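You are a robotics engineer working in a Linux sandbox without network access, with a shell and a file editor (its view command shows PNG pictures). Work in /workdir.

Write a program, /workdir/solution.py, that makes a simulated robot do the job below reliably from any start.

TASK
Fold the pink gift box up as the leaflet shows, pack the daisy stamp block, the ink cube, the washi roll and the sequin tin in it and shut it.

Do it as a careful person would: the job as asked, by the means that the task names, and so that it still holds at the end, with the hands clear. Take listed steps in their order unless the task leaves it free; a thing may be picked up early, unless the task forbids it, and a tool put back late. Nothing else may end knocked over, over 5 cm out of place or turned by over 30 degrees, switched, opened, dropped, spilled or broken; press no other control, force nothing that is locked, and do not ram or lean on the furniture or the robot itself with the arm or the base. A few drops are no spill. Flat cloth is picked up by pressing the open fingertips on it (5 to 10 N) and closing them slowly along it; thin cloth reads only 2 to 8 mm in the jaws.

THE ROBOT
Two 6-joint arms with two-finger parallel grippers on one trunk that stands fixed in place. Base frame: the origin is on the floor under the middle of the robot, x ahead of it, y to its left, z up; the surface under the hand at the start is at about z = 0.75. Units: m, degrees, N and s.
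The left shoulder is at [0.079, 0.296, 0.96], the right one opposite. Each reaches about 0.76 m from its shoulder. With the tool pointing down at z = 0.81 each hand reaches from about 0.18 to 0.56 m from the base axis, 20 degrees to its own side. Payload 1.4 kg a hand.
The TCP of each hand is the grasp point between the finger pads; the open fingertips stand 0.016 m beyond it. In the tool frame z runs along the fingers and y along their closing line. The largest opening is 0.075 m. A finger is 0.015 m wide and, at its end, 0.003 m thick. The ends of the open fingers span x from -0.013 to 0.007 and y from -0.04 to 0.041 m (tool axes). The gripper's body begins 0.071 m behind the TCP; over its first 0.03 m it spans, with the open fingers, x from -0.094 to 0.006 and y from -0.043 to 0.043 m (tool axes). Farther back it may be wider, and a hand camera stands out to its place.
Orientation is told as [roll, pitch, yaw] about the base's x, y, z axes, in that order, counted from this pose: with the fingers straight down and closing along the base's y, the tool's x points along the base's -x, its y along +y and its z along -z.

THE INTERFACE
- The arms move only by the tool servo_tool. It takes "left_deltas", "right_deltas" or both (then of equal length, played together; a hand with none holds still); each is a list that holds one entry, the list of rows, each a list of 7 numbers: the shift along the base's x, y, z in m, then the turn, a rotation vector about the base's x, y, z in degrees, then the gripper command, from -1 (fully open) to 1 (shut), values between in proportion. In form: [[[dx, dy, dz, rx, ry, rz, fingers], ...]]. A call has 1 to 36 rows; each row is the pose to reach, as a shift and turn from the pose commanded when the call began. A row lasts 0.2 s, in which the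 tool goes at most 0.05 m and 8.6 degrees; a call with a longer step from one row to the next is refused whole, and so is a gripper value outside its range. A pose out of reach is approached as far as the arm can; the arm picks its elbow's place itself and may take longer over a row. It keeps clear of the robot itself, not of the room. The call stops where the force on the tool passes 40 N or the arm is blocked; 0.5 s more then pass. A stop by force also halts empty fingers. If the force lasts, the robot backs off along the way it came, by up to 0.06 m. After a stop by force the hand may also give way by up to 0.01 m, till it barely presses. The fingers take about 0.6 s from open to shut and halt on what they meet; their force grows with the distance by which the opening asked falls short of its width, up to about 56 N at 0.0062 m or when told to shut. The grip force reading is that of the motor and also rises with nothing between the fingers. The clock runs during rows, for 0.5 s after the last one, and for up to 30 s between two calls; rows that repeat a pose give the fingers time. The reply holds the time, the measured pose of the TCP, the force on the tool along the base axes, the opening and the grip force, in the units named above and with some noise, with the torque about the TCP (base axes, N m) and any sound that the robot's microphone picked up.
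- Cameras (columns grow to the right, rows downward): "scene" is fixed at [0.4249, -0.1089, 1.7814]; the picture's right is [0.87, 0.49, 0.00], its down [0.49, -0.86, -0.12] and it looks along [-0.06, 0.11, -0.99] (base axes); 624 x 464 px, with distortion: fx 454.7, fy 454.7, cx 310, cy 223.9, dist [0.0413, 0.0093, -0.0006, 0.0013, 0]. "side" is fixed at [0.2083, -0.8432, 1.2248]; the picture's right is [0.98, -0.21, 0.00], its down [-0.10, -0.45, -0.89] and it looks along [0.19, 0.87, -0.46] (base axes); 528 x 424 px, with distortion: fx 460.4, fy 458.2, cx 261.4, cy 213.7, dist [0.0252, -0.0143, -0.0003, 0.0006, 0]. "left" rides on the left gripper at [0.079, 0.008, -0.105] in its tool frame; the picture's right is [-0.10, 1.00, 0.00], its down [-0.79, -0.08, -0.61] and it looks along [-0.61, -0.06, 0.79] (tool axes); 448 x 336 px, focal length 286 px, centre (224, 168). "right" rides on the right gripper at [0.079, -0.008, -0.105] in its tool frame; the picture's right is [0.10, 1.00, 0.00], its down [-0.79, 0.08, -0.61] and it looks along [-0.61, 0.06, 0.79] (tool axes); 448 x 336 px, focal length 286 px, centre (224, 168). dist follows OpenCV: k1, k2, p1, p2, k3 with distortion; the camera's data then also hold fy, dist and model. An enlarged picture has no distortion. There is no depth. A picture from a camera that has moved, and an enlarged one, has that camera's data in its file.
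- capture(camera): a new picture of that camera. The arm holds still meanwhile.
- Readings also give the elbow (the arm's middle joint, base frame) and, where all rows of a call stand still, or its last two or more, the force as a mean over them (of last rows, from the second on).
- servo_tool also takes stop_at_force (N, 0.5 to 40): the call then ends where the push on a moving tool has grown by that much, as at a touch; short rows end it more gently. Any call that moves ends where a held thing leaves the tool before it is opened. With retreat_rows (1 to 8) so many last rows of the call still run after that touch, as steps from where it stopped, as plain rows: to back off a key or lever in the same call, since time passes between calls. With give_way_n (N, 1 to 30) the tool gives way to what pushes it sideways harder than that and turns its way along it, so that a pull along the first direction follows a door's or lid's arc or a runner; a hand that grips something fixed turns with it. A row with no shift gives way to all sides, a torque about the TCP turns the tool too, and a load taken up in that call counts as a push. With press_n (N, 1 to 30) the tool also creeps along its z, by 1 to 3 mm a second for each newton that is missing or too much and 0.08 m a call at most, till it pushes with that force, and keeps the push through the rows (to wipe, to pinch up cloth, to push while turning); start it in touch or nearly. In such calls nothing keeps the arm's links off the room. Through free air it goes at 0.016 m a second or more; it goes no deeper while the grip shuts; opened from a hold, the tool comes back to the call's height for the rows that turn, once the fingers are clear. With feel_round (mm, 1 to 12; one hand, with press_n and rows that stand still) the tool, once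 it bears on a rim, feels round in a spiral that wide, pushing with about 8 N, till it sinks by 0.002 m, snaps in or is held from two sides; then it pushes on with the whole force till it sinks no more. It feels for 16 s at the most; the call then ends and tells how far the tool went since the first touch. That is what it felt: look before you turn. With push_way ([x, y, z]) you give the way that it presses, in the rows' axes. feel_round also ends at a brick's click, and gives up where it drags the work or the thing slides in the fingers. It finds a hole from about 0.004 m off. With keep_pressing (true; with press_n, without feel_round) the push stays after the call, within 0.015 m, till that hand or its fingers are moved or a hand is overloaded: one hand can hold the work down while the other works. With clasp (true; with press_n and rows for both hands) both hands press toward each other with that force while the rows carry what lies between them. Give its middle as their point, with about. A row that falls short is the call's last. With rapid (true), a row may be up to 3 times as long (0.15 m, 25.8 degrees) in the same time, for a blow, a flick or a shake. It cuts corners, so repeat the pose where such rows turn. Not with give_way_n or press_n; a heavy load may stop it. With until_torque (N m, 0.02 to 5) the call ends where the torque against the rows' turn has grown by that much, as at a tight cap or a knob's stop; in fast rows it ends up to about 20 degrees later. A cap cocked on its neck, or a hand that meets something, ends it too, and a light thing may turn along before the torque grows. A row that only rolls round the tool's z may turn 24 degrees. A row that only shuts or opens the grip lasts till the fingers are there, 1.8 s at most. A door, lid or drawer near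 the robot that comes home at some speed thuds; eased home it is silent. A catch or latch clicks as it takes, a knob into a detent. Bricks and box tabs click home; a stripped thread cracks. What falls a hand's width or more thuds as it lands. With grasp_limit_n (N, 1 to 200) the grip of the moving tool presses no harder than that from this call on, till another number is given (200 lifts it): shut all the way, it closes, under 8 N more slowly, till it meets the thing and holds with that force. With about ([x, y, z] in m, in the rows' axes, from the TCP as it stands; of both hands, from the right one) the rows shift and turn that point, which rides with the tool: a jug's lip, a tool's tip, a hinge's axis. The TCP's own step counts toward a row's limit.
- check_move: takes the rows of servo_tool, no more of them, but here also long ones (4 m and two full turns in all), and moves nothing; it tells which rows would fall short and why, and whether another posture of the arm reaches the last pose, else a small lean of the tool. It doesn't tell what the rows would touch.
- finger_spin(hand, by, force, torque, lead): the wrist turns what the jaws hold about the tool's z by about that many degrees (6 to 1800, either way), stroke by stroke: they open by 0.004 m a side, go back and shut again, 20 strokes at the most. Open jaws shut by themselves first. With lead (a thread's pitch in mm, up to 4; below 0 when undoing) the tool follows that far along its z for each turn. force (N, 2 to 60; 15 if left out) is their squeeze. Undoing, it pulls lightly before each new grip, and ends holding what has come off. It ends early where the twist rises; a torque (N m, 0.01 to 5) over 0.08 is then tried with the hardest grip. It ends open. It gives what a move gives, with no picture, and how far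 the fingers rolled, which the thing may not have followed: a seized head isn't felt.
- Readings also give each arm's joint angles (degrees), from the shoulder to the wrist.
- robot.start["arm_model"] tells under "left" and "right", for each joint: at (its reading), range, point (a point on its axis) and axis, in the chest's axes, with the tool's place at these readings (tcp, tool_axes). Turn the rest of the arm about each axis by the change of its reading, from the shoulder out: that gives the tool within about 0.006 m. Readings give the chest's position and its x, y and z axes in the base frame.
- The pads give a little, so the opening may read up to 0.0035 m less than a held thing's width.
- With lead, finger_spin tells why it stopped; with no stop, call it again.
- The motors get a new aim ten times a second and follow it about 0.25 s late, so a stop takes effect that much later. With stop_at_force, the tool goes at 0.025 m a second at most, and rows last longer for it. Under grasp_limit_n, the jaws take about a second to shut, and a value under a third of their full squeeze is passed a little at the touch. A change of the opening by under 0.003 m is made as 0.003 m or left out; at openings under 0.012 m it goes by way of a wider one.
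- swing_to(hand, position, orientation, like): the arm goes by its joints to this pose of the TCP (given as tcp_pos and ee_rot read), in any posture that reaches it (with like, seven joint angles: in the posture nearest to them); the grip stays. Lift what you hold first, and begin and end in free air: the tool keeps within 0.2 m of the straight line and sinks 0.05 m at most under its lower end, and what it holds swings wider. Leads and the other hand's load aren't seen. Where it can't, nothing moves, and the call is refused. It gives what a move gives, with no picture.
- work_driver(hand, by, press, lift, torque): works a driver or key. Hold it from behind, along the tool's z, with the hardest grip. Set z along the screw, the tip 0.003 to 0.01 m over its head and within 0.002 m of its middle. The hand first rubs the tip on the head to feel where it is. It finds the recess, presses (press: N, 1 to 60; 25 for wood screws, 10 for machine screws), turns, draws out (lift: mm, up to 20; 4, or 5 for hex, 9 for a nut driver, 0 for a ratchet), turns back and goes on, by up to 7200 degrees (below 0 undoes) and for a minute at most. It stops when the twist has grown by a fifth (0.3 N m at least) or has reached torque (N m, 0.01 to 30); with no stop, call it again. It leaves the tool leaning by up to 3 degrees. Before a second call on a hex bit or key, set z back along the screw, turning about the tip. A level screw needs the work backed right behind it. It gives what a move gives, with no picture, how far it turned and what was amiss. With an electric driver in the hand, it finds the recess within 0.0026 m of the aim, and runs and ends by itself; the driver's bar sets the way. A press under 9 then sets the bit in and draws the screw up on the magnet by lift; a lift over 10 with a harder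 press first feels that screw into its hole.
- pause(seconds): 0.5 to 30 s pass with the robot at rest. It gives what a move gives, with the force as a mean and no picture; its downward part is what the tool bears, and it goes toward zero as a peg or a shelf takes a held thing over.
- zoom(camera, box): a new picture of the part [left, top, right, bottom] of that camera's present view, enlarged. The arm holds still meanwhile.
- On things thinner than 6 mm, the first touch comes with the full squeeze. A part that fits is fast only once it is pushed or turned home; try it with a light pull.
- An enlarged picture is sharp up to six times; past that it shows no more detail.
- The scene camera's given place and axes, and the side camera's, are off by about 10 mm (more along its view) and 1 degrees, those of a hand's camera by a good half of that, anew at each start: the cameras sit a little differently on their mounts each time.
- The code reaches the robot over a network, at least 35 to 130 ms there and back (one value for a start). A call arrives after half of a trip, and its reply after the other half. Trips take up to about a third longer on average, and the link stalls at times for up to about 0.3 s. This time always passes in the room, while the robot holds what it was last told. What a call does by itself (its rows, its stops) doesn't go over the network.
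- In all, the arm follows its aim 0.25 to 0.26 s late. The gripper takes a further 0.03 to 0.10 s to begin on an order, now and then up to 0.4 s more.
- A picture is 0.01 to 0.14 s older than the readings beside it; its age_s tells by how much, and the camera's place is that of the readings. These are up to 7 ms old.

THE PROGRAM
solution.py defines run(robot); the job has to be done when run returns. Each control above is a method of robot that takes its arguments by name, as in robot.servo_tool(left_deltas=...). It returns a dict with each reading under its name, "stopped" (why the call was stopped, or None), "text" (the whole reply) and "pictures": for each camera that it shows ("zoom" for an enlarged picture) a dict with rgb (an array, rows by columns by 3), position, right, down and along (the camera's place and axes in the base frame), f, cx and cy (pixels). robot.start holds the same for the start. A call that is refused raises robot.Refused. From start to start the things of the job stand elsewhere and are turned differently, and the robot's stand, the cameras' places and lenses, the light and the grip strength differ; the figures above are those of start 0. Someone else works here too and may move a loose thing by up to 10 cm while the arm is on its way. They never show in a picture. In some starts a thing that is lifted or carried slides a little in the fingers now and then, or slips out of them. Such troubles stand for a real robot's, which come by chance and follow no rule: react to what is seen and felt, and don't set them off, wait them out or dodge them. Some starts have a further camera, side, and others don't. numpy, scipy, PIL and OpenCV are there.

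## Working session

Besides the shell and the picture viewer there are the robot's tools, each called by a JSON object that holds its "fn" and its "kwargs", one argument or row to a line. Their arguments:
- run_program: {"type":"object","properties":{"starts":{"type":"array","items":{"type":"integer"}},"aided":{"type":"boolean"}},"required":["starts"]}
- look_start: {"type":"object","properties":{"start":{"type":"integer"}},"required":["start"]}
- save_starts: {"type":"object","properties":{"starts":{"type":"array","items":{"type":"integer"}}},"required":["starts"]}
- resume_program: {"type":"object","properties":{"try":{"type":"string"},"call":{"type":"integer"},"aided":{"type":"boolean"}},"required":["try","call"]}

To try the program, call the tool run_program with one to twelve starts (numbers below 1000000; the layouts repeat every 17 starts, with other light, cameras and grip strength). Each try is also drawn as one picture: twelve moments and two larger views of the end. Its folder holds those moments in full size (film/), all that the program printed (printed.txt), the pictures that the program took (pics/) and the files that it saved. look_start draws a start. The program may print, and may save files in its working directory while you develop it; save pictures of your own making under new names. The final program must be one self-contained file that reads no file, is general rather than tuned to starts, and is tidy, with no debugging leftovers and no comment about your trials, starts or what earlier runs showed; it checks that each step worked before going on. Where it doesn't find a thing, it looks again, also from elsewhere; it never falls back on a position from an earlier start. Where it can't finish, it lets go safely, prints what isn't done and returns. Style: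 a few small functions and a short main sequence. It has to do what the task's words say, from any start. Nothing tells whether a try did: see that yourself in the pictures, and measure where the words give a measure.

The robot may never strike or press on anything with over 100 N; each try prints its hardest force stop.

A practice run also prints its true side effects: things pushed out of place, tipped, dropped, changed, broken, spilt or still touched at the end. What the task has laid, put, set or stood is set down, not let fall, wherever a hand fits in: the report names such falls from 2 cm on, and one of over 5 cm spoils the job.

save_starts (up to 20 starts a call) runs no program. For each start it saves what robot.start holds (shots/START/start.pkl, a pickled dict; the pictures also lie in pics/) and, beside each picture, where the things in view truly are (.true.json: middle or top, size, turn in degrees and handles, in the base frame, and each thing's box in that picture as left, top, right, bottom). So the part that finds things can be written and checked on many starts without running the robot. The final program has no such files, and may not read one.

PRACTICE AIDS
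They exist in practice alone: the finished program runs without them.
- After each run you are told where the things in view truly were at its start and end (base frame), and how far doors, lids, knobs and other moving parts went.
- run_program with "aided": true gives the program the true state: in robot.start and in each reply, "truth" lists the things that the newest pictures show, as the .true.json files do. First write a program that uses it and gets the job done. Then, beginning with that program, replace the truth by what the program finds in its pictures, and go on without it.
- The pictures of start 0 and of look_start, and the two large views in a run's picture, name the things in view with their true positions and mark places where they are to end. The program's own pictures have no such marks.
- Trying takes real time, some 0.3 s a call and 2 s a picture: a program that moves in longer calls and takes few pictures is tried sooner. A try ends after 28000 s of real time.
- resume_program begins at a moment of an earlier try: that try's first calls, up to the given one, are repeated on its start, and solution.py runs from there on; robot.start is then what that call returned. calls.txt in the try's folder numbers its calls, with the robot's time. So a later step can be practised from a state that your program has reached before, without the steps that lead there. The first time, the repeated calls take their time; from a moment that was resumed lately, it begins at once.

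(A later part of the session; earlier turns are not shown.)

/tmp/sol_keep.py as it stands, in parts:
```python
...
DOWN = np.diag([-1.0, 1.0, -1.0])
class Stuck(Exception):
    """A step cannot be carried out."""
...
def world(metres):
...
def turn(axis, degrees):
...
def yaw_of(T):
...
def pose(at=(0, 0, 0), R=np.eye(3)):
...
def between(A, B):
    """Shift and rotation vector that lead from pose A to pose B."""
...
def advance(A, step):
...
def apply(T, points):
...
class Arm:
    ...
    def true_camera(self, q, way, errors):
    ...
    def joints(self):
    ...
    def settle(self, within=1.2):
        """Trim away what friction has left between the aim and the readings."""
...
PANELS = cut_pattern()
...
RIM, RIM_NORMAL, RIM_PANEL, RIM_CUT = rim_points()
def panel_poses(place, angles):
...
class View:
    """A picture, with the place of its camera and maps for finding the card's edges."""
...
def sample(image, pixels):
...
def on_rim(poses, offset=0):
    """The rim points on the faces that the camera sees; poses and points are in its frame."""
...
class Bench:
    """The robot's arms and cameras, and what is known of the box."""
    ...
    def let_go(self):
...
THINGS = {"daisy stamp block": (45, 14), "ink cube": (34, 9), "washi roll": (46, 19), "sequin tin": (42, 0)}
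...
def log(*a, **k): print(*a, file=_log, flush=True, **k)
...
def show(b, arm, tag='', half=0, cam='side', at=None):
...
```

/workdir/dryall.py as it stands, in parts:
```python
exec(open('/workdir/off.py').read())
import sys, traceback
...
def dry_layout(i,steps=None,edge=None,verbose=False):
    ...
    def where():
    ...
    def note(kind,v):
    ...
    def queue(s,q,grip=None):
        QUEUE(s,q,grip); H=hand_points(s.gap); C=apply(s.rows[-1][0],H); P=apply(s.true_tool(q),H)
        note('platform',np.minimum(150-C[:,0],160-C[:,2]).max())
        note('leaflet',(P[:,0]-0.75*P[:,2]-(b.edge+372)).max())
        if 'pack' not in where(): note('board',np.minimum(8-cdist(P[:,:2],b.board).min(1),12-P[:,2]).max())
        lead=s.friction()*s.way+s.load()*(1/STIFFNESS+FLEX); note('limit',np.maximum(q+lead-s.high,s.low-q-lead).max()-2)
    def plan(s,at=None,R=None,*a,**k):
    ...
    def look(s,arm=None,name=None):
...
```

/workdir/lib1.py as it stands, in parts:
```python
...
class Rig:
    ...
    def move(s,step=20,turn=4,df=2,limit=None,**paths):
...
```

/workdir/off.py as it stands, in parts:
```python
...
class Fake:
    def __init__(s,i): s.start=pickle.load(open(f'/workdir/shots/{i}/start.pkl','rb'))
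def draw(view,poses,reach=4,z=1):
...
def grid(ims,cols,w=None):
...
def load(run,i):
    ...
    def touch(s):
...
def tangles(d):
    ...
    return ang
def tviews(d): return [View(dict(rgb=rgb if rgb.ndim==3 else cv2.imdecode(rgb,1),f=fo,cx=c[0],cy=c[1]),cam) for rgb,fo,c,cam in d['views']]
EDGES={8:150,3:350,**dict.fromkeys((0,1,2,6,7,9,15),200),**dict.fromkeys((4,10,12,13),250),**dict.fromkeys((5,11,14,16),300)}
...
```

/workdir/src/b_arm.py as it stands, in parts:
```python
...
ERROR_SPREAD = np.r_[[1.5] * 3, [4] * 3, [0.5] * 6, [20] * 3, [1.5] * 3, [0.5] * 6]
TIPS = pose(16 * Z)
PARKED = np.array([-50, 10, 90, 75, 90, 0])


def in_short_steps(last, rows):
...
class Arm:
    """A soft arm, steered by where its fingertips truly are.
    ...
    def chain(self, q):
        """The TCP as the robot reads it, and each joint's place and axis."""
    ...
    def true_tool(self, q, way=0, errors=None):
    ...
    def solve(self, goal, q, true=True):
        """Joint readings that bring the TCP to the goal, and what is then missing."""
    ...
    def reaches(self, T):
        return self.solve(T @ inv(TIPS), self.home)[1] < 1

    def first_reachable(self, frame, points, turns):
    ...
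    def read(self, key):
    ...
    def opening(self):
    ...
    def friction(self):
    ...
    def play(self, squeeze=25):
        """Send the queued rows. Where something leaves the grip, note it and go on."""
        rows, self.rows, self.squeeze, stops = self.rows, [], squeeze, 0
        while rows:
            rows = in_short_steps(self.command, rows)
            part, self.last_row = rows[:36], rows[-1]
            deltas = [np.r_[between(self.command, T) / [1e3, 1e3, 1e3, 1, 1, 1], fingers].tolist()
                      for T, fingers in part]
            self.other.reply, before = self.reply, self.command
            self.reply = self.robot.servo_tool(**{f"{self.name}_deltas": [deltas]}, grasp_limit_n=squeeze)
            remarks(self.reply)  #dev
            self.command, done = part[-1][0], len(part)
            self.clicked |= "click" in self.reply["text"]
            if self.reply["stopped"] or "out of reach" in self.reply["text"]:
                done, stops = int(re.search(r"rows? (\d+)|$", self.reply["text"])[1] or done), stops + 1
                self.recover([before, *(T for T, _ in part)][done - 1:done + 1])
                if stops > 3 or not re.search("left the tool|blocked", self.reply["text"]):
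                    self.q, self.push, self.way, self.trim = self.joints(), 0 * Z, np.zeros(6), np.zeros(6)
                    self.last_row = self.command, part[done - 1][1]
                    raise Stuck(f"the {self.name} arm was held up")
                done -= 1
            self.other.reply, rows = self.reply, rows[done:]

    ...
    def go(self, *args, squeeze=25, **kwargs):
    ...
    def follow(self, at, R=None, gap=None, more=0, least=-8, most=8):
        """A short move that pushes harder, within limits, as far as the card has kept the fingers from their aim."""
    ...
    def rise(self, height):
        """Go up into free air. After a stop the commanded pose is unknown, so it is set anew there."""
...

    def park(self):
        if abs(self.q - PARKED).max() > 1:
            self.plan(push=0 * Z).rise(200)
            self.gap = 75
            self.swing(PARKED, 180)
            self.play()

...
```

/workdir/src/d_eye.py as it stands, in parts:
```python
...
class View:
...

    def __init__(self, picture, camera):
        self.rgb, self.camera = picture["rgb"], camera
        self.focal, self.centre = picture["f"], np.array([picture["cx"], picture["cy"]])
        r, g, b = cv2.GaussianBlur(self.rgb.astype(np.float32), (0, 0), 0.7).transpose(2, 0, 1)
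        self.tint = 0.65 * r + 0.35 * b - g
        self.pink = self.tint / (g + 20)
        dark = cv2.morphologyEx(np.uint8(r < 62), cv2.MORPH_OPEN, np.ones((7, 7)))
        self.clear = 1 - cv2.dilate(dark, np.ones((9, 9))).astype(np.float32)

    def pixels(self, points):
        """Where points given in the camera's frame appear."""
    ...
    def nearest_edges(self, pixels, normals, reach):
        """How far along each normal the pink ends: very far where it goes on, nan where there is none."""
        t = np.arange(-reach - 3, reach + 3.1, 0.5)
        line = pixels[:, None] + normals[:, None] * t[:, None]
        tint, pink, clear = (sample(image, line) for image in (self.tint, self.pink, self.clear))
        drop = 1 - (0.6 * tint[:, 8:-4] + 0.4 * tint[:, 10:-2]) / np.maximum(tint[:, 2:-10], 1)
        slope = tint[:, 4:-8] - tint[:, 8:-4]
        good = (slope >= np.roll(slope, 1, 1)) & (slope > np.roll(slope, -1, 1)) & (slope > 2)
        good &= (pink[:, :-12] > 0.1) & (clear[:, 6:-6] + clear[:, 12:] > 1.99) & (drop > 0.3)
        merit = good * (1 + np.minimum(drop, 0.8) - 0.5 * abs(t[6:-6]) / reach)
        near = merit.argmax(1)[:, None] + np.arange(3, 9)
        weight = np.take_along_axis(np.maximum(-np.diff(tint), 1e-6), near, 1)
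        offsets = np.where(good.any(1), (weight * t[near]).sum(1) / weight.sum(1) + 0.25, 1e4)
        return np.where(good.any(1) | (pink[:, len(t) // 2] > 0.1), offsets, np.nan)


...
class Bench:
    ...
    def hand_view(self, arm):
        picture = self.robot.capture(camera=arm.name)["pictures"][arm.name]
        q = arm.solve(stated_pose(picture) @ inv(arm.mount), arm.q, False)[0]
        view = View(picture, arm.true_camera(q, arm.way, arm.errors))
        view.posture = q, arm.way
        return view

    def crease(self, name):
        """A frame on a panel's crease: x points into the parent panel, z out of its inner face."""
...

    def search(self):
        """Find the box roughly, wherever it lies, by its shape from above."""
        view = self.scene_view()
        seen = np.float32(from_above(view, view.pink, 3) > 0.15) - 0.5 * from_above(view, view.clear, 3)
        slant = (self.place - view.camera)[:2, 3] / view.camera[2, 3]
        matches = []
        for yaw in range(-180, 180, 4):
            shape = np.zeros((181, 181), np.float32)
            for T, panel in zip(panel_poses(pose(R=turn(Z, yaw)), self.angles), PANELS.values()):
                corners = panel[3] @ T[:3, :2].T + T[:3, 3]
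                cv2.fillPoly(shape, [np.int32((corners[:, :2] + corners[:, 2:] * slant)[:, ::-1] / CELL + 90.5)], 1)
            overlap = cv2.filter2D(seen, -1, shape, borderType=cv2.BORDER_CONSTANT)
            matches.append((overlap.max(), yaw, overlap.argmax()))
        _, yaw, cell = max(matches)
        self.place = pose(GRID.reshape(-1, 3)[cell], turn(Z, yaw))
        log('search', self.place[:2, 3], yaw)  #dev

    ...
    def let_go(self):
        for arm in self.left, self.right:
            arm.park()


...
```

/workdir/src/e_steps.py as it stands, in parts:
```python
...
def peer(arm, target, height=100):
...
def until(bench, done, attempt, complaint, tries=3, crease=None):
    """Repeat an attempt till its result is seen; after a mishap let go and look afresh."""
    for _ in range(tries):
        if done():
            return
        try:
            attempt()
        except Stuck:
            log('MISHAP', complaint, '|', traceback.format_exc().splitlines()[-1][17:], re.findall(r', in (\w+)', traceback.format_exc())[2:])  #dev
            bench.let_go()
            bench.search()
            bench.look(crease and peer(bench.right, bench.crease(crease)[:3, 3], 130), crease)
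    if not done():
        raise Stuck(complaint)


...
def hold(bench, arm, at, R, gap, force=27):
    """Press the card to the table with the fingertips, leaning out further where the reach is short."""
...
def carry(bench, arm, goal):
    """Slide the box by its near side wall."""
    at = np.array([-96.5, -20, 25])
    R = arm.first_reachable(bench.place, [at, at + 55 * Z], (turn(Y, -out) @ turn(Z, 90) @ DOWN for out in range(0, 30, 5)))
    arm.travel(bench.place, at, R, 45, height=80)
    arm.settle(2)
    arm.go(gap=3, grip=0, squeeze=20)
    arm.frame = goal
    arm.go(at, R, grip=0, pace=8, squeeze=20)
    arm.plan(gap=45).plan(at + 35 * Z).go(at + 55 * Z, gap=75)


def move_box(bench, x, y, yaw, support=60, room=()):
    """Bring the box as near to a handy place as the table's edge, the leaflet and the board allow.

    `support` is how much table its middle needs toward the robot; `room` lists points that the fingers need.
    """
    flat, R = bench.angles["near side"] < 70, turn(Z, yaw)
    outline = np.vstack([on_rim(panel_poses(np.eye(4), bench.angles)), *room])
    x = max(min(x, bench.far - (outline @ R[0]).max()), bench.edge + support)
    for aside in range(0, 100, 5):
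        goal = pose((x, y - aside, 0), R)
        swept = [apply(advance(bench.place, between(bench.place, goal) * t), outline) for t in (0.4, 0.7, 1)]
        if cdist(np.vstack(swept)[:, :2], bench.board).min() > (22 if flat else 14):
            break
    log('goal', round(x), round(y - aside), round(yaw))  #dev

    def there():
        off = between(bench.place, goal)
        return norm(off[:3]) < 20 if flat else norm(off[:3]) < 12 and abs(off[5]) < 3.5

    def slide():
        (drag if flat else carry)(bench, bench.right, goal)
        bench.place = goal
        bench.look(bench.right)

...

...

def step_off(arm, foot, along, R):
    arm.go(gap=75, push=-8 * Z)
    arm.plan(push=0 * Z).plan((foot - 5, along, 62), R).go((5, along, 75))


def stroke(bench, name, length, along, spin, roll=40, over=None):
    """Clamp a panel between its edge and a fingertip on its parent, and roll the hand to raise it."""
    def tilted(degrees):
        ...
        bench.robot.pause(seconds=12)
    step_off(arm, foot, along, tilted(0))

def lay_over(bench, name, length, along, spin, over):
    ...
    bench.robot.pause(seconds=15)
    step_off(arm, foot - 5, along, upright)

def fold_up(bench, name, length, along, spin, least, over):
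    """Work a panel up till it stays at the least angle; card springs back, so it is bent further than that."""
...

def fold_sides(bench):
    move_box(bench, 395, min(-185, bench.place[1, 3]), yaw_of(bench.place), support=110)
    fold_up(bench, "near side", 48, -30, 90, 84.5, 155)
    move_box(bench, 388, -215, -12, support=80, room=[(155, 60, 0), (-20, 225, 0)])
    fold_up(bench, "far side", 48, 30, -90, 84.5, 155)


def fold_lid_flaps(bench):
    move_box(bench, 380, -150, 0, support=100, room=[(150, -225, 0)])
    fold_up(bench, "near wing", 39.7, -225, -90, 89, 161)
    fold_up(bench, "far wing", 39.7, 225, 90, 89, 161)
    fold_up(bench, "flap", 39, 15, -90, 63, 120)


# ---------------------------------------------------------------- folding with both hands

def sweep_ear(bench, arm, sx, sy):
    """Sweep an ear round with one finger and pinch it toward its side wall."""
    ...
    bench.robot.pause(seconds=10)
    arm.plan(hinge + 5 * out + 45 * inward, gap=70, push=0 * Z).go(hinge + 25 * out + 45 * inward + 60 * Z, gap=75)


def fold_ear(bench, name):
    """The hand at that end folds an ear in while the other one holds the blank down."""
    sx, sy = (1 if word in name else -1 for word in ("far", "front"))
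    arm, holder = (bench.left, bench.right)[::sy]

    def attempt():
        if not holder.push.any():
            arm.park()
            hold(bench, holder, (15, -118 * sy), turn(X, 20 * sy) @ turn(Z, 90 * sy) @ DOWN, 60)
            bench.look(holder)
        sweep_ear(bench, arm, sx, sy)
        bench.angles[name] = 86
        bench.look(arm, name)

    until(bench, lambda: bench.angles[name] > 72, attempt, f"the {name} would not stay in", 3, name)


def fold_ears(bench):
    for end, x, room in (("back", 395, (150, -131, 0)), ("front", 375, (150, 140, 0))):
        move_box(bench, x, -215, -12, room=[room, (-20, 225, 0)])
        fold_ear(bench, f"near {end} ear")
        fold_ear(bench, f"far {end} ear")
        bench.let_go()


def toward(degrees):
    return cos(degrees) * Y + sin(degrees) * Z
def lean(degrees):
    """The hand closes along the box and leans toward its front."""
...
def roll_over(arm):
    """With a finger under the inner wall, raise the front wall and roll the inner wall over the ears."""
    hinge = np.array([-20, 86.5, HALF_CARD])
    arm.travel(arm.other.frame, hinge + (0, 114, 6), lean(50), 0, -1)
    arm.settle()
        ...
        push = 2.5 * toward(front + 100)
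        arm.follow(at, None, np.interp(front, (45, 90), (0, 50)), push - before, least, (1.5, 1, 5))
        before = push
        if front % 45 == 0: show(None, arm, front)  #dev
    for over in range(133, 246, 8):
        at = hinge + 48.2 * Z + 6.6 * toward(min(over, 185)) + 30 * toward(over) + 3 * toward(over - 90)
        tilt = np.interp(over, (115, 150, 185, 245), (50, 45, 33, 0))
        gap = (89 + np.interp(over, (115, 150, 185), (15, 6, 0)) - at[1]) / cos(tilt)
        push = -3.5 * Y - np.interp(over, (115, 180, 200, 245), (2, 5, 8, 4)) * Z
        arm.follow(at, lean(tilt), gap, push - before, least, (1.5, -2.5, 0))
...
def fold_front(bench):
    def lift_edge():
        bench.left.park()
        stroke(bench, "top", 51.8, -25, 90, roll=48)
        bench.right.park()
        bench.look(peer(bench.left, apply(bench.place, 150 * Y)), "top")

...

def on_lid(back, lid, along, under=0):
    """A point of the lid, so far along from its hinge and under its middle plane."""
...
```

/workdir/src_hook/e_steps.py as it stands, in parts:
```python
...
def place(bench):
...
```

View /tmp/m0.png

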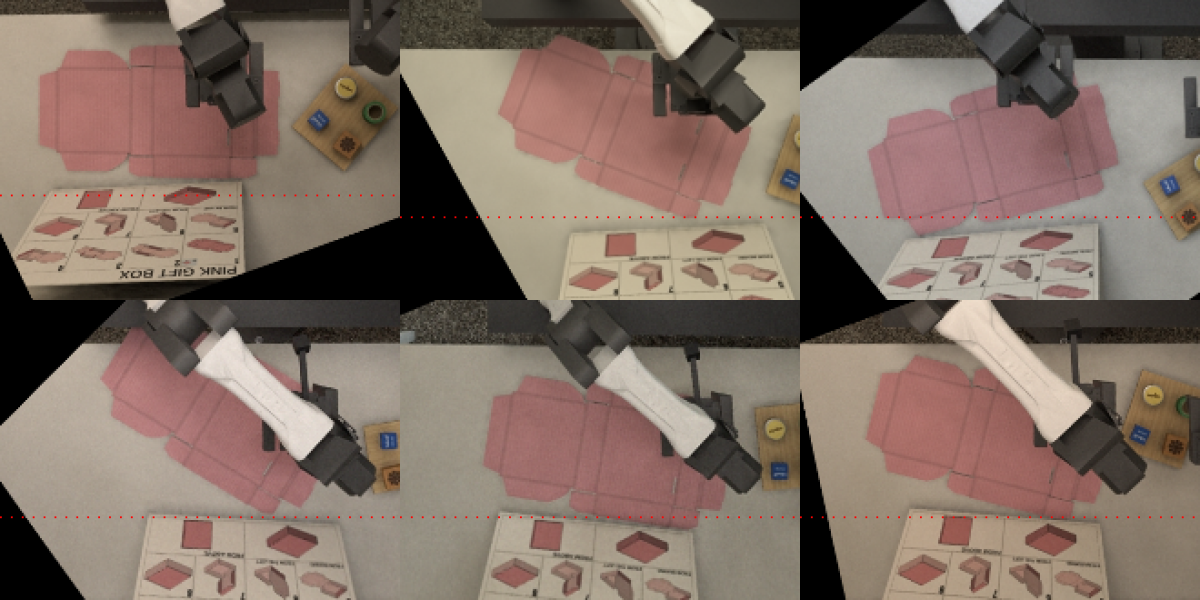

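```bash
cd /workdir && python3 - <<'E'
p='src/b_arm.py'; s=open(p).read()
s=s.replace('''TIPS = pose(16 * Z)
''','''TIPS = pose(16 * Z)
HAND = [(6, -43, -75), (6, 43, -75), (-97, -43, -75), (-97, 43, -75), (79, 0, -105)]
TRUNK_X, TRUNK_Z = 188, 160  # the hand has to stay ahead of the one or above the other
''')
s=s.replace('''        return self.solve(T @ inv(TIPS), self.home)[1] < 1
''','''        q, miss = self.solve(T @ inv(TIPS), self.home)
        x, _, z = apply(self.chain(q)[0], HAND).T
        return miss < 1 and all((x > TRUNK_X) | (z > TRUNK_Z))

    def offset(self, point):
        """How far the hand's body truly is from where it is read, with the fingers at a point."""
        q = self.solve(pose(point, DOWN), self.home)[0]
        return apply(self.true_tool(q) - self.chain(q)[0], -75 * Z)
''')
s=s.replace('''                done -= 1
            self.other.reply''','''                step = between(self.command, part[done - 1][0])
                rows[done:done] = [(advance(self.command, step * k / 8), part[done - 1][1]) for k in range(1, 9)]
            self.other.reply''')
open(p,'w').write(s)

p='src/e_steps.py'; s=open(p).read()
s=s.replace('''    """Slide the box by its near side wall."""
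    at = np.array([-96.5, -20, 25])''','''    """Slide the box by its far side wall."""
    at = np.array([96.5, -20, 25])''')
s=s.replace('''flat, R = bench.angles["near side"] < 70, turn(Z, yaw)
''','''flat, R = bench.angles["far side"] < 70, turn(Z, yaw)
    x += bench.right.offset((x - 100, y, 30))[0]
''')
s=s.replace('''        (drag if flat else carry)(bench''','''        bench.left.park()
        (drag if flat else carry)(bench''')
s=s.replace("norm(off[:3]) < 20 if flat else norm(off[:3]) < 12 and abs(off[5]) < 3.5","clear and (norm(off[:3]) < 30 if flat else norm(off[:3]) < 10 and abs(off[5]) < 3)")
s=s.replace('''        off = between(bench.place, goal)
''','''        off, clear = between(bench.place, goal), apply(bench.place, outline)[:, 0].max() < bench.far + 8
''')
s=s.replace('''def step_off(arm, foot, along, R):
    arm.go(gap=75, push=-8 * Z)
    arm.plan(push=0 * Z).plan((foot - 5, along, 62), R).go((5, along, 75))
''','''def step_off(arm, foot, along, R, steep):
    """Let go and go where the hand's camera does not see the panel edge on."""
    arm.go(gap=75, push=-8 * Z)
    arm.plan(push=0 * Z).plan((foot - 5, along, 62), R).go((125 if steep else 15, along, 75), pace=20)
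''')
s=s.replace("step_off(arm, foot, along, tilted(0))","step_off(arm, foot, along, tilted(0), not flat or name == \"top\")").replace("step_off(arm, foot - 5, along, upright)","step_off(arm, foot - 5, along, upright, True)")
a=s.index('def fold_sides('); b=s.index('# ---------------------------------------------------------------- folding with both')
s=s[:a]+'''def fold_sides(bench):
    move_box(bench, 400, min(-170, bench.place[1, 3]), yaw_of(bench.place), support=100, room=[(160, -30, 0)])
    fold_up(bench, "far side", 48, 30, -90, 83, 155)
    move_box(bench, 390, -215, -11, support=105)
    fold_up(bench, "near side", 48, -30, 90, 83, 155)


def fold_lid_flaps(bench):
    move_box(bench, 380, -150, 0, support=75, room=[(150, -225, 0)])
    fold_up(bench, "far wing", 39.7, 225, 90, 89, 161)
    move_box(bench, 380, -150, 0, support=100)
    fold_up(bench, "near wing", 39.7, -225, -90, 89, 161)
    fold_up(bench, "flap", 39, 15, -90, 63, 120)


'''+s[b:]
s=s.replace("go(hinge + 25 * out + 45 * inward + 60 * Z, gap=75)","go(hinge + 80 * out + 45 * inward + 60 * Z, gap=75)")
a=s.index('def fold_ear('); b=s.index('def toward(')
s=s[:a]+'''def fold_ear(bench, name):
    """The hand at that end folds an ear in while the other one holds the blank down."""
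    sx, sy = (1 if word in name else -1 for word in ("far", "front"))
    arm, holder = (bench.left, bench.right)[::sy]

    def attempt():
        move_box(bench, 384 - 6 * sy, -215, -11, room=[(145 * sx, 135 * sy, 0), (-20, 225, 0)])
        if not holder.push.any():
            arm.park()
            hold(bench, holder, (15, -118 * sy), turn(X, 20 * sy) @ turn(Z, 90 * sy) @ DOWN, 60)
            bench.look(holder)
        sweep_ear(bench, arm, sx, sy)
        bench.angles[name] = 86
        bench.look(arm, name)

    until(bench, lambda: bench.angles[name] > 72, attempt, f"the {name} would not stay in", 3, name)


def fold_ears(bench):
    for end in "back", "front":
        fold_ear(bench, f"near {end} ear")
        fold_ear(bench, f"far {end} ear")
        bench.let_go()


'''+s[b:]
s=s.replace("hinge + (0, 114, 6), lean(50), 0, -1)","hinge + (0, 109, 6), lean(41), 0, -1)")
s=s.replace("arm.follow(at, None, np.interp(front, (45, 90), (0, 50))","arm.follow(at, lean(min(50, 41 + front / 3)), np.interp(front, (45, 90), (0, 50))")
s=s.replace('''        bench.right.park()
        bench.look(peer(bench.left, apply(bench.place, 150 * Y)), "top")''','''        bench.look(bench.right, "top")''')
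open(p,'w').write(s)
s=open('dryall.py').read()
s=s.replace("C=apply(s.rows[-1][0],H);","C=apply(s.rows[-1][0],HAND);").replace("np.minimum(150-C[:,0],160-C[:,2])","np.minimum(190-C[:,0],160-C[:,2])")
s=s.replace("        lead=s.friction()","        if 'pack' not in where(): note('things',np.minimum(36-cdist(P[:,:2],[world(t[n]['centre'])[:2] for n in THINGS]).min(1),33-P[:,2]).max())\n        lead=s.friction()")
s=s.replace("(b.edge+372)","(b.far+3)")
open('dryall.py','w').write(s)
E
cat > dry17.py <<'E'
exec(open('/workdir/dryall.py').read())
import multiprocessing as mp, io, contextlib
def job(i):
    f=io.StringIO()
    with contextlib.redirect_stdout(f): dry_layout(i)
    L=f.getvalue().splitlines()
    return (L[0] if i in (3,8) else str(i))+' '+'; '.join(l.strip().split('/')[-1] for l in L[1:])
with mp.Pool(2) as p: print(*p.map(job,[int(a) for a in sys.argv[1:]] or range(17)),sep='\n')
E
timeout 560 python3 - < dry17.py
```

```text
0 
1 
2 
3 edge 350 [(450, -270, -21), (455, -225, -11), (410, -310, -11), (410, -310, -11), (410, -235, -11), (410, -235, -11), (410, -235, -11), (425, -150, 0), (450, -150, 0), (410, -150, 0)] stroke:near side ik 4; lay_over:near side ik 4; roll_over: ik 4; carry: ik 1; stroke:near wing ik 7; lay_over:near wing ik 5
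4 roll_over: things 1
5 
6 
7 
8 edge 150 [(353, -228, -1), (388, -215, -11), (388, -295, -11), (388, -295, -11), (388, -250, -11), (388, -250, -11), (377, -255, -11), (377, -255, -11), (345, -230, -11), (345, -230, -11), (363, -150, 0), (379, -150, 0)] 
9 
10 
11 
12 
13 
14 
15 
16 
```

```bash
cd /workdir && python3 - <<'E'
p='src/e_steps.py'; s=open(p).read()
a=s.index('def move_box('); b=s.index("    log('goal'")
s=s[:a]+'''def move_box(bench, x, y, yaw, support=60, room=()):
    """Bring the box as near to a handy place as the table's edge, the leaflet and the board allow.

    `support` is how much table its middle needs toward the robot; `room` lists points that the fingers need.
    """
    flat, R = bench.angles["far side"] < 70, turn(Z, yaw)
    card = on_rim(panel_poses(np.eye(4), bench.angles))
    outline = np.vstack([card, *room])
    x += bench.right.offset((x - 100, y, 30))[0]
    x = max(min(x, bench.far - (outline @ R[0]).max()), bench.edge + support)
    for aside in range(0, 100, 5):
        goal = pose((x, y - aside, 0), R)
        swept = [apply(advance(bench.place, between(bench.place, goal) * t), card) for t in (0.4, 0.7)]
        if cdist(np.vstack([*swept, apply(goal, outline)])[:, :2], bench.board).min() > (20 if flat else 14):
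            break
'''+s[b:]
s=s.replace("move_box(bench, 390, -215, -11, support=105)","move_box(bench, 390, -215, -11, support=105, room=[(-20, 225, 0)])")
open(p,'w').write(s)
E
cat > lookoff.py <<'E'
exec(open('/workdir/off.py').read())
import multiprocessing as mp
def relook(f):
    d=pickle.load(open(f,'rb')); n=d.get('name')
    if not n: return None
    b=Bench.__new__(Bench); b.place,b.angles=d['place'],dict(d['angles']); V=tviews(d); b.scene_view=lambda p=None:V[0]; b.hand_view=lambda a:V[1]
    try: b.look(True,n)
    except Stuck: b.angles[n]=-99
    return f.split('runs/')[1].replace('_start','/').replace('look_','')[:-4],n,round(b.angles[n]),round(tangles(d)[n])
def survey(pats,tol=3):
    with mp.Pool(2) as p: R=[r for r in p.map(relook,[f for pat in pats for f in sorted(glob.glob(f'/workdir/runs/{pat}/look_*.pkl'))]) if r]
    print(len(R),[r for r in R if abs(r[2]-r[3])>tol])
E
timeout 560 python3 - <<'E'
exec(open('/workdir/lookoff.py').read())
import time
t=time.time(); survey(['083*']); print(time.time()-t)
NE=View.nearest_edges
def ne(self,pixels,normals,reach):
    o=NE(self,pixels,normals,reach)
    if self.rgb.shape[1]==448:
        o=np.where(np.isnan(o)&(sample(self.rgb[...,0],(pixels-3*normals)[None])[0]>100),1e4,o)
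    return o
View.nearest_edges=ne
survey(['083*'])
E
```

```text
46 [('083/1/004', 'near side', 29, 25), ('083/1/007', 'near side', 31, 86), ('083/3/007', 'near side', 93, 86), ('083/3/009', 'far side', 20, 24), ('083/3/015', 'near back ear', 10, -9), ('083/3/017', 'near back ear', 99, -9), ('083/3/019', 'near back ear', 20, -9), ('083/4/015', 'near back ear', 70, 87), ('083/4/016', 'far back ear', 100, 87)]
36.31276798248291
46 [('083/1/004', 'near side', 29, 25), ('083/3/007', 'near side', 93, 86), ('083/3/009', 'far side', 20, 24), ('083/3/015', 'near back ear', 10, -9), ('083/3/017', 'near back ear', 99, -9), ('083/3/019', 'near back ear', 20, -9), ('083/4/016', 'far back ear', 100, 87)]
```

```bash
cd /workdir && python3 - <<'E'
p='src/d_eye.py'; s=open(p).read()
s=s.replace('''        self.clear = 1 - cv2.dilate(dark, np.ones((9, 9))).astype(np.float32)
''','''        self.clear = 1 - cv2.dilate(dark, np.ones((9, 9))).astype(np.float32)
        self.telling = np.float32((self.pink > 0.1) | (r > 100) & from_hand)  # from above, a light patch may be an arm
''').replace("def __init__(self, picture, camera):","def __init__(self, picture, camera, from_hand=False):")
s=s.replace("very far where it goes on, nan where there is none","very far where it does not, nan where that is hidden")
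s=s.replace("(pink[:, len(t) // 2] > 0.1), offsets","(sample(self.telling, line[None, :, len(t) // 2 - 3])[0] > 0.5), offsets")
s=s.replace("View(picture, arm.true_camera(q, arm.way, arm.errors))","View(picture, arm.true_camera(q, arm.way, arm.errors), True)")
s=s.replace('''    def search(self):''','''    def middle(self, name):
        return on_rim(panel_poses(self.place, self.angles))[RIM_PANEL == list(PANELS).index(name)].mean(0)

    def search(self):''')
open(p,'w').write(s)
p='src/e_steps.py'; s=open(p).read()
s=s.replace("peer(bench.right, bench.crease(crease)[:3, 3], 130)","peer(bench.right, bench.middle(crease), 130)")
open(p,'w').write(s)
s=open('off.py').read().replace("cy=c[1]),cam) for rgb,fo,c,cam in d['views']]","cy=c[1]),cam,k>0) for k,(rgb,fo,c,cam) in enumerate(d['views'])]"); open('off.py','w').write(s)
E
cat > exp.py <<'E'
def click_tabs(bench, arm):
    arm.finger, arm.q = 1, arm.joints()
    arm.go(push=0 * Z, grip=arm.gap)
    arm.go((-20, 88, 27), gap=28)
    arm.go((-20, 88, 10), push=-10 * Z, pace=4)
    show(bench, arm, 'low')
    arm.go(gap=10, push=0 * Z, grip=0, rows=10, squeeze=25)
    show(bench, arm, 'squeezed')
    for k in range(2):
        arm.go(gap=16, rows=3)
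        arm.go((-20, 88, 30), push=3*Z, pace=5)
        show(bench, arm, 'up')
        arm.go(gap=10, push=0*Z, grip=0, rows=6, squeeze=12)
        show(bench, arm, 'gripped')
        for f in (10,18,26):
            arm.go((-20, 88, 20), push=-f * Z, grip=0, rows=4, squeeze=12)
            show(bench, arm, 'down %d'%f)
        arm.go(push=0*Z, grip=0, squeeze=12)
        if arm.clicked: break
    arm.finger = 0
    arm.go((-20, 83, 25), gap=44)
    show(bench, arm, 'open')
    arm.go((-20, 83, 65))
    arm.go((0, 81, 58), turn(Y,-22)@DOWN, gap=0)
    arm.settle(); arm.touch()
    for f in (5,12,20):
        arm.go(push=-f*Z); show(bench, arm, 'press %d'%f)
    arm.go(push=0*Z)
    arm.go((0,81,70)); show(bench, arm, 'off')
def exp(b): fold_front(b)
E
EXP=1 CHEAT=1 PICS=0 ./mk.py 3 3 083_start4
```

```text
resume 083_start4 257
```

{"fn": "resume_program", "kwargs": {
  "try": "083_start4",
  "call": 257,
  "aided": true
}}

```text
start 4: the program ran to its end; ended at 712 s after 95 calls; force stops 1, the hardest at 86 N; side effects: none; picture: runs/085_start4/film.png
truly, at the start (base frame, m): pink gift box middle [0.431, -0.19, 0.751], turned 141.0 degrees; daisy stamp block middle [0.361, 0.151, 0.768], turned 20.0 degrees; pink gift box inside top [0.43, -0.191, 0.753], turned 141.0 degrees; ink cube middle [0.438, 0.173, 0.768], turned 10.0 degrees; washi roll middle [0.386, 0.065, 0.768], turned -164.0 degrees; sequin tin middle [0.463, 0.087, 0.767], turned 26.0 degrees; order board middle [0.412, 0.119, 0.754], turned 16.0 degrees; pink gift box right side middle [0.338, -0.113, 0.751], turned to 0.0 degrees (shut 90.0, open 0.0); pink gift box right back ear middle [0.268, -0.198, 0.751], turned to 0.0 degrees (shut 90.0, open 0.0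); pink gift box right front ear middle [0.41, -0.026, 0.751], turned to -0.0 degrees (shut 90.0, open 0.0); pink gift box back wall middle [0.361, -0.275, 0.751], turned to -0.0 degrees (shut 90.0, open 0.0); pink gift box right lid wing middle [0.206, -0.289, 0.751], turned to 0.0 degrees (shut 90.0, open 0.0); pink gift box front wall middle [0.502, -0.104, 0.751], turned to -0.0 degrees (shut 90.0, open 0.0); pink gift box lid middle [0.294, -0.357, 0.751], turned to -0.0 degrees (shut 90.0, open 0.0); pink gift box wall top middle [0.519, -0.083, 0.751], turned to -0.0 degrees (shut 90.0, open 0.0); pink gift box inner wall middle [0.536, -0.062, 0.751], turned to -0.0 degrees (shut 90.0, open 0.0)
truly, at the end (base frame, m): pink gift box middle [0.395, -0.214, 0.751], turned 171.0 degrees; daisy stamp block middle [0.361, 0.151, 0.768], turned 20.0 degrees; pink gift box inside top [0.395, -0.216, 0.753], turned 171.0 degrees; ink cube middle [0.438, 0.173, 0.768], turned 10.0 degrees; washi roll middle [0.386, 0.065, 0.768], turned -164.0 degrees; sequin tin middle [0.463, 0.087, 0.767], turned 26.0 degrees; pink gift box lid flap middle [0.346, -0.528, 0.752], turned to 0.0 degrees (shut 90.0, open 0.0); pink gift box right lid wing middle [0.252, -0.414, 0.752], turned to 0.0 degrees (shut 90.0, open 0.0); pink gift box lid middle [0.361, -0.428, 0.752], turned to -0.6 degrees (shut 90.0, open 0.0); pink gift box right back ear middle [0.313, -0.287, 0.776], turned to 87.0 degrees (shut 90.0, open 0.0); pink gift box left lid wing middle [0.47, -0.448, 0.752], turned to 0.0 degrees (shut 90.0, open 0.0); pink gift box back wall middle [0.378, -0.324, 0.752], turned to 0.5 degrees (shut 90.0, open 0.0); pink gift box left back ear middle [0.451, -0.309, 0.776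], turned to 87.1 degrees (shut 90.0, open 0.0); pink gift box right side middle [0.299, -0.199, 0.776], turned to 88.8 degrees (shut 90.0, open 0.0)
truly, parts that move: pink gift box right side turns from 90 (shut) to 0 (open) degrees: 0 at the start, 0 to 141.1 on the way, 88.8 at the end; pink gift box right back ear turns from 90 (shut) to 0 (open) degrees: 0 at the start, -13.7 to 146.7 on the way, 87 at the end; pink gift box right front ear turns from 90 (shut) to 0 (open) degrees: -0 at the start, -13.7 to 142.8 on the way, 89.6 at the end; pink gift box back wall turns from 90 (shut) to 0 (open) degrees: -0 at the start, -0 to 0.6 on the way, 0.5 at the end; pink gift box right lid wing turns from 90 (shut) to 0 (open) degrees: 0 at the start, 0 to 0 on the way, 0 at the end; pink gift box front wall turns from 90 (shut) to 0 (open) degrees: -0 at the start, -0.1 to 91.2 on the way, 89.5 at the end; pink gift box lid turns from 90 (shut) to 0 (open) degrees: -0 at the start, -0.6 to 0.3 on the way, -0.6 at the end; pink gift box wall top turns from 90 (shut) to 0 (open) degrees: -0 at the start, -0 to 97.7 on the way, 79.7 at the end
```

```bash
cd /workdir && cat runs/085*/log.txt | cut -c1-200 | tr -s ' '
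```

```text
clamp r [ 16 -26 5] e [ 3 -3 5] F [ 3 -2 28] Ty0.0 o69/13 box [0 3 1 0 0] fbe:87 ffe:87 fs:85 nbe:87 nfe:85 ns:84
roll r [ 6 -24 5] e [-7 -1 5] F [ 1 -3 28] Ty-0.4 o54/0 box [0 3 1 0 0] inner:14 top:45
 look#1 [ 382. -208.] -11.2 sc 359 off [0 0 1 0 0] top 23(17.2)
hold r [-27 -35 8] e [-5 3 2] F [-2 -2 34] Ty-0.2 o4/0 box [0 0 0 0 0] top:17
under l [-17 177 5] e [ 3 12 -2] F [-5 7 4] Ty0.0 o0/0 box [0 0 0 0 0] inner:1
0 l [-14 163 19] e [6 2 3] F [-1 5 0] Ty0.0 o0/0 box [0 0 0 0 0] front:4 inner:8 top:32
45 l [-23 127 67] e [-3 -3 3] F [ 0 3 -3] Ty-0.0 o0/0 box [0 0 0 0 0] front:45
90 l [-19 70 81] e [ 1 -2 4] F [-2 3 3] Ty0.1 o50/0 box [0 0 0 0 0] ffe:89 front:86 inner:7 nfe:89 top:31
(149, [0, -3, -5]) l [-21 56 71] e [-1 0 0] F [-1 3 6] Ty0.1 o53/1 box [0 0 0 0 0] ffe:97 front:91 inner:12 nfe:95 top:48
(181, [0, -3, -7]) l [-20 50 56] e [0 1 4] F [-2 5 10] Ty0.1 o47/1 box [0 0 0 0 0] ffe:99 inner:23 nfe:98 ns:85 top:67
(213, [0, -2, -3]) l [-31 50 21] e [-11 -3 -14] F [-1 2 0] Ty-0.0 o37/3 box [0 0 0 0 0] ffe:90 fs:90 front:90 inner:43 nfe:90 ns:90 top:97
TEXT ['stopped in row 2 (left hand): the held thing left the tool; the commanded pose is now the measured one']
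TEXT ['stopped in row 2 (left hand): the held thing left the tool; the commanded pose is now the measured one']
TEXT ['stopped in row 2 (left hand): the held thing left the tool; the commanded pose is now the measured one']
TEXT ['stopped in row 2 (left hand): the held thing left the tool; the commanded pose is now the measured one']
(245, [1, -2, 0]) l [-30 64 18] e [-10 0 -6] F [-6 5 1] Ty-0.0 o24/5 box [0 0 0 0 0] ffe:90 inner:59
low l [-26 85 5] e [-6 -3 -5] F [ 1 0 18] Ty-0.0 o28/4 box [0 0 0 0 0] 
squeezed l [-26 88 7] e [-6 0 -3] F [ 2 -2 2] Ty0.0 o9/20 box [1 0 0 0 0] fs:88 inner:109 ns:88 top:71
up l [-22 88 25] e [-2 0 -5] F [-1 0 -3] Ty-0.0 o14/1 box [1 0 0 0 0] top:70
gripped l [-20 88 26] e [ 0 0 -4] F [ 3 -4 1] Ty0.0 o9/9 box [1 0 0 0 0] top:71
TEXT ['heard: click, click']
down 10 l [-20 85 19] e [ 0 -3 -1] F [ 0 1 15] Ty-0.1 o10/13 box [1 0 0 0 0] inner:101 top:79
down 18 l [-21 84 6] e [ -1 -4 -14] F [ 0 1 20] Ty-0.1 o9/10 box [1 0 0 0 0] 
down 26 l [-22 84 0] e [ -2 -4 -20] F [ 2 -2 27] Ty-0.1 o9/10 box [1 0 0 0 0] 
open l [-21 88 12] e [ -1 5 -13] F [0 0 0] Ty-0.0 o45/0 box [1 0 0 0 0] inner:99
press 5 l [ 0 82 48] e [ 0 -1 0] F [-2 2 8] Ty-0.0 o9/28 box [1 0 0 0 0] 
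press 12 l [ 0 79 48] e [ 1 -4 1] F [-2 1 15] Ty-0.0 o9/29 box [1 0 0 0 0] 
press 20 l [-1 79 45] e [ 0 -4 -2] F [-1 -1 22] Ty-0.1 o9/30 box [1 0 0 0 0] top:81
off l [-2 82 50] e [ -1 1 -20] F [ 0 1 -12] Ty-0.2 o9/29 box [1 0 1 0 0] 
TEXT ['stopped in row 5 (right hand): the force on the tool passed its limit at 86 N (the readings are from after the stop); the commanded pose is now the measured one']
MISHAP the front wall did not lock | the left arm was held up ['let_go', 'park', 'rise', 'play']
search [ 376. -212.] -8
 look#2 [ 383. -208.] -9.4 sc 198 off [-3 0 0 0 0] 
FAILED exp Stuck('the front wall did not lock') 
```

```bash
cd /workdir && python3 - <<'E'
exec(open('/workdir/off.py').read())
ims=[]
d=pickle.load(open(f'/workdir/runs/085_start4/look_001.pkl','rb'))
for a in (17,23):
    P=panel_poses(d['place']@pose((0,3,0)),{**tangles(d),'top':a}); v=tviews(d)[1]; ims.append(draw(v,inv(v.camera)@P,z=1.5))
grid(ims,2)
E
```

```text
(no output)
```

View /tmp/m0.png

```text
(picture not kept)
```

```bash
cd /workdir && python3 - <<'E'
p='src/b_arm.py'; s=open(p).read()
s=s.replace('''    def park(self):
        if abs(self.q - PARKED).max() > 1:
            self.plan(push=0 * Z).rise(200)
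''','''    def ease(self):
        """Stop pushing, then stop gripping."""
        if self.push.any():
            self.go(push=0 * Z)
        if self.read("grasp_force") > 3:
            self.go(gap=min(75, self.opening() + 14), rows=3)

    def park(self):
        if abs(self.q - PARKED).max() > 1:
            self.ease()
            self.rise(200)
''')
open(p,'w').write(s)
p='src/d_eye.py'; s=open(p).read()
s=s.replace('''        for arm in self.left, self.right:
            arm.park()
''','''        for move in Arm.ease, Arm.park:
            move(self.left)
            move(self.right)
''')
open(p,'w').write(s)
p='src/e_steps.py'; s=open(p).read()
s=s.replace("for over in range(133, 246, 8):","for over in range(133, 214, 8):")
s=s.replace("tilt = np.interp(over, (115, 150, 185, 245), (50, 45, 33, 0))","tilt = np.interp(over, (115, 150, 185, 213), (50, 45, 33, 18))")
s=s.replace("np.interp(over, (115, 180, 200, 245), (2, 5, 8, 4))","np.interp(over, (115, 180, 200, 213), (2, 5, 8, 7))")
a=s.index('def click_tabs('); b=s.index('def on_lid(')
s=s[:a]+'''def click_tabs(arm):
    """Pinch the double wall at its foot, then draw it down till the tabs click into their slots."""
    arm.finger, arm.q = 1, arm.joints()
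    arm.go((-20, 88, 24), lean(0), 28, -3 * Z, grip=0, rows=8, squeeze=5)
    show(None, arm, 'upright')  #dev
    for force in (14, 20, 26):
        arm.go((-20, 88, 10), push=-12 * Z, grip=0, pace=4, squeeze=5)
        show(None, arm, 'low')  #dev
        arm.go(gap=10, push=0 * Z, grip=0, rows=10, squeeze=force + 14)
        show(None, arm, 'squeezed')  #dev
        if arm.opening() < 6:
            raise Stuck("the double wall is not between the fingers")
        arm.plan(gap=16, rows=3).go((-20, 88, 30), push=3 * Z, pace=5)
        arm.plan(gap=10, push=0 * Z, grip=0, rows=6).go((-20, 88, 20), push=-force * Z, grip=0, rows=6, squeeze=force - 2)
        show(None, arm, 'drawn')  #dev
        arm.go(push=0 * Z, grip=0, squeeze=force - 2)
        if arm.clicked:
            break
    arm.finger = 0
    arm.go((-20, 83, 20), gap=44)


def fold_front(bench):
    def lift_edge():
        stroke(bench, "top", 51.8, -25, 90, roll=48)
        bench.look(bench.right, "top")

    def attempt():
        bench.angles["top"] = 0
        until(bench, lambda: bench.angles["front"] + bench.angles["top"] > 14, lift_edge,
              "the inner wall's edge would not lift", 4, "top")
        hold(bench, bench.right, (-20, -40), turn(X, 22) @ DOWN, 4)
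        roll_over(bench.left)
        click_tabs(bench.left)
        bench.let_go()
        bench.angles.update({"front": 90, "top": 80, "inner": 99, "near side": 89, "far side": 89,
                             "near front ear": 90, "far front ear": 90})
        bench.look(peer(bench.left, apply(bench.place, 50 * Y)), "front")

    until(bench, lambda: bench.left.clicked and bench.angles["front"] > 80, attempt, "the front wall did not lock", 3, "front")


'''+s[b:]
open(p,'w').write(s)
E
timeout 500 python3 - 3 8 < dry17.py; CHEAT=1 PICS=0 ./mk.py 0 7
```

```text
3 edge 350 [(450, -265, -21), (455, -255, -11), (410, -235, -11), (410, -235, -11), (410, -235, -11), (425, -150, 0), (450, -150, 0), (410, -150, 0)] stroke:near side ik 4; lay_over:near side ik 4; click_tabs: ik 4; carry: ik 1; stroke:near wing ik 7; lay_over:near wing ik 5
8 edge 150 [(353, -228, -1), (388, -250, -11), (388, -250, -11), (377, -255, -11), (377, -255, -11), (345, -230, -11), (345, -230, -11), (363, -150, 0), (379, -150, 0)] 
```

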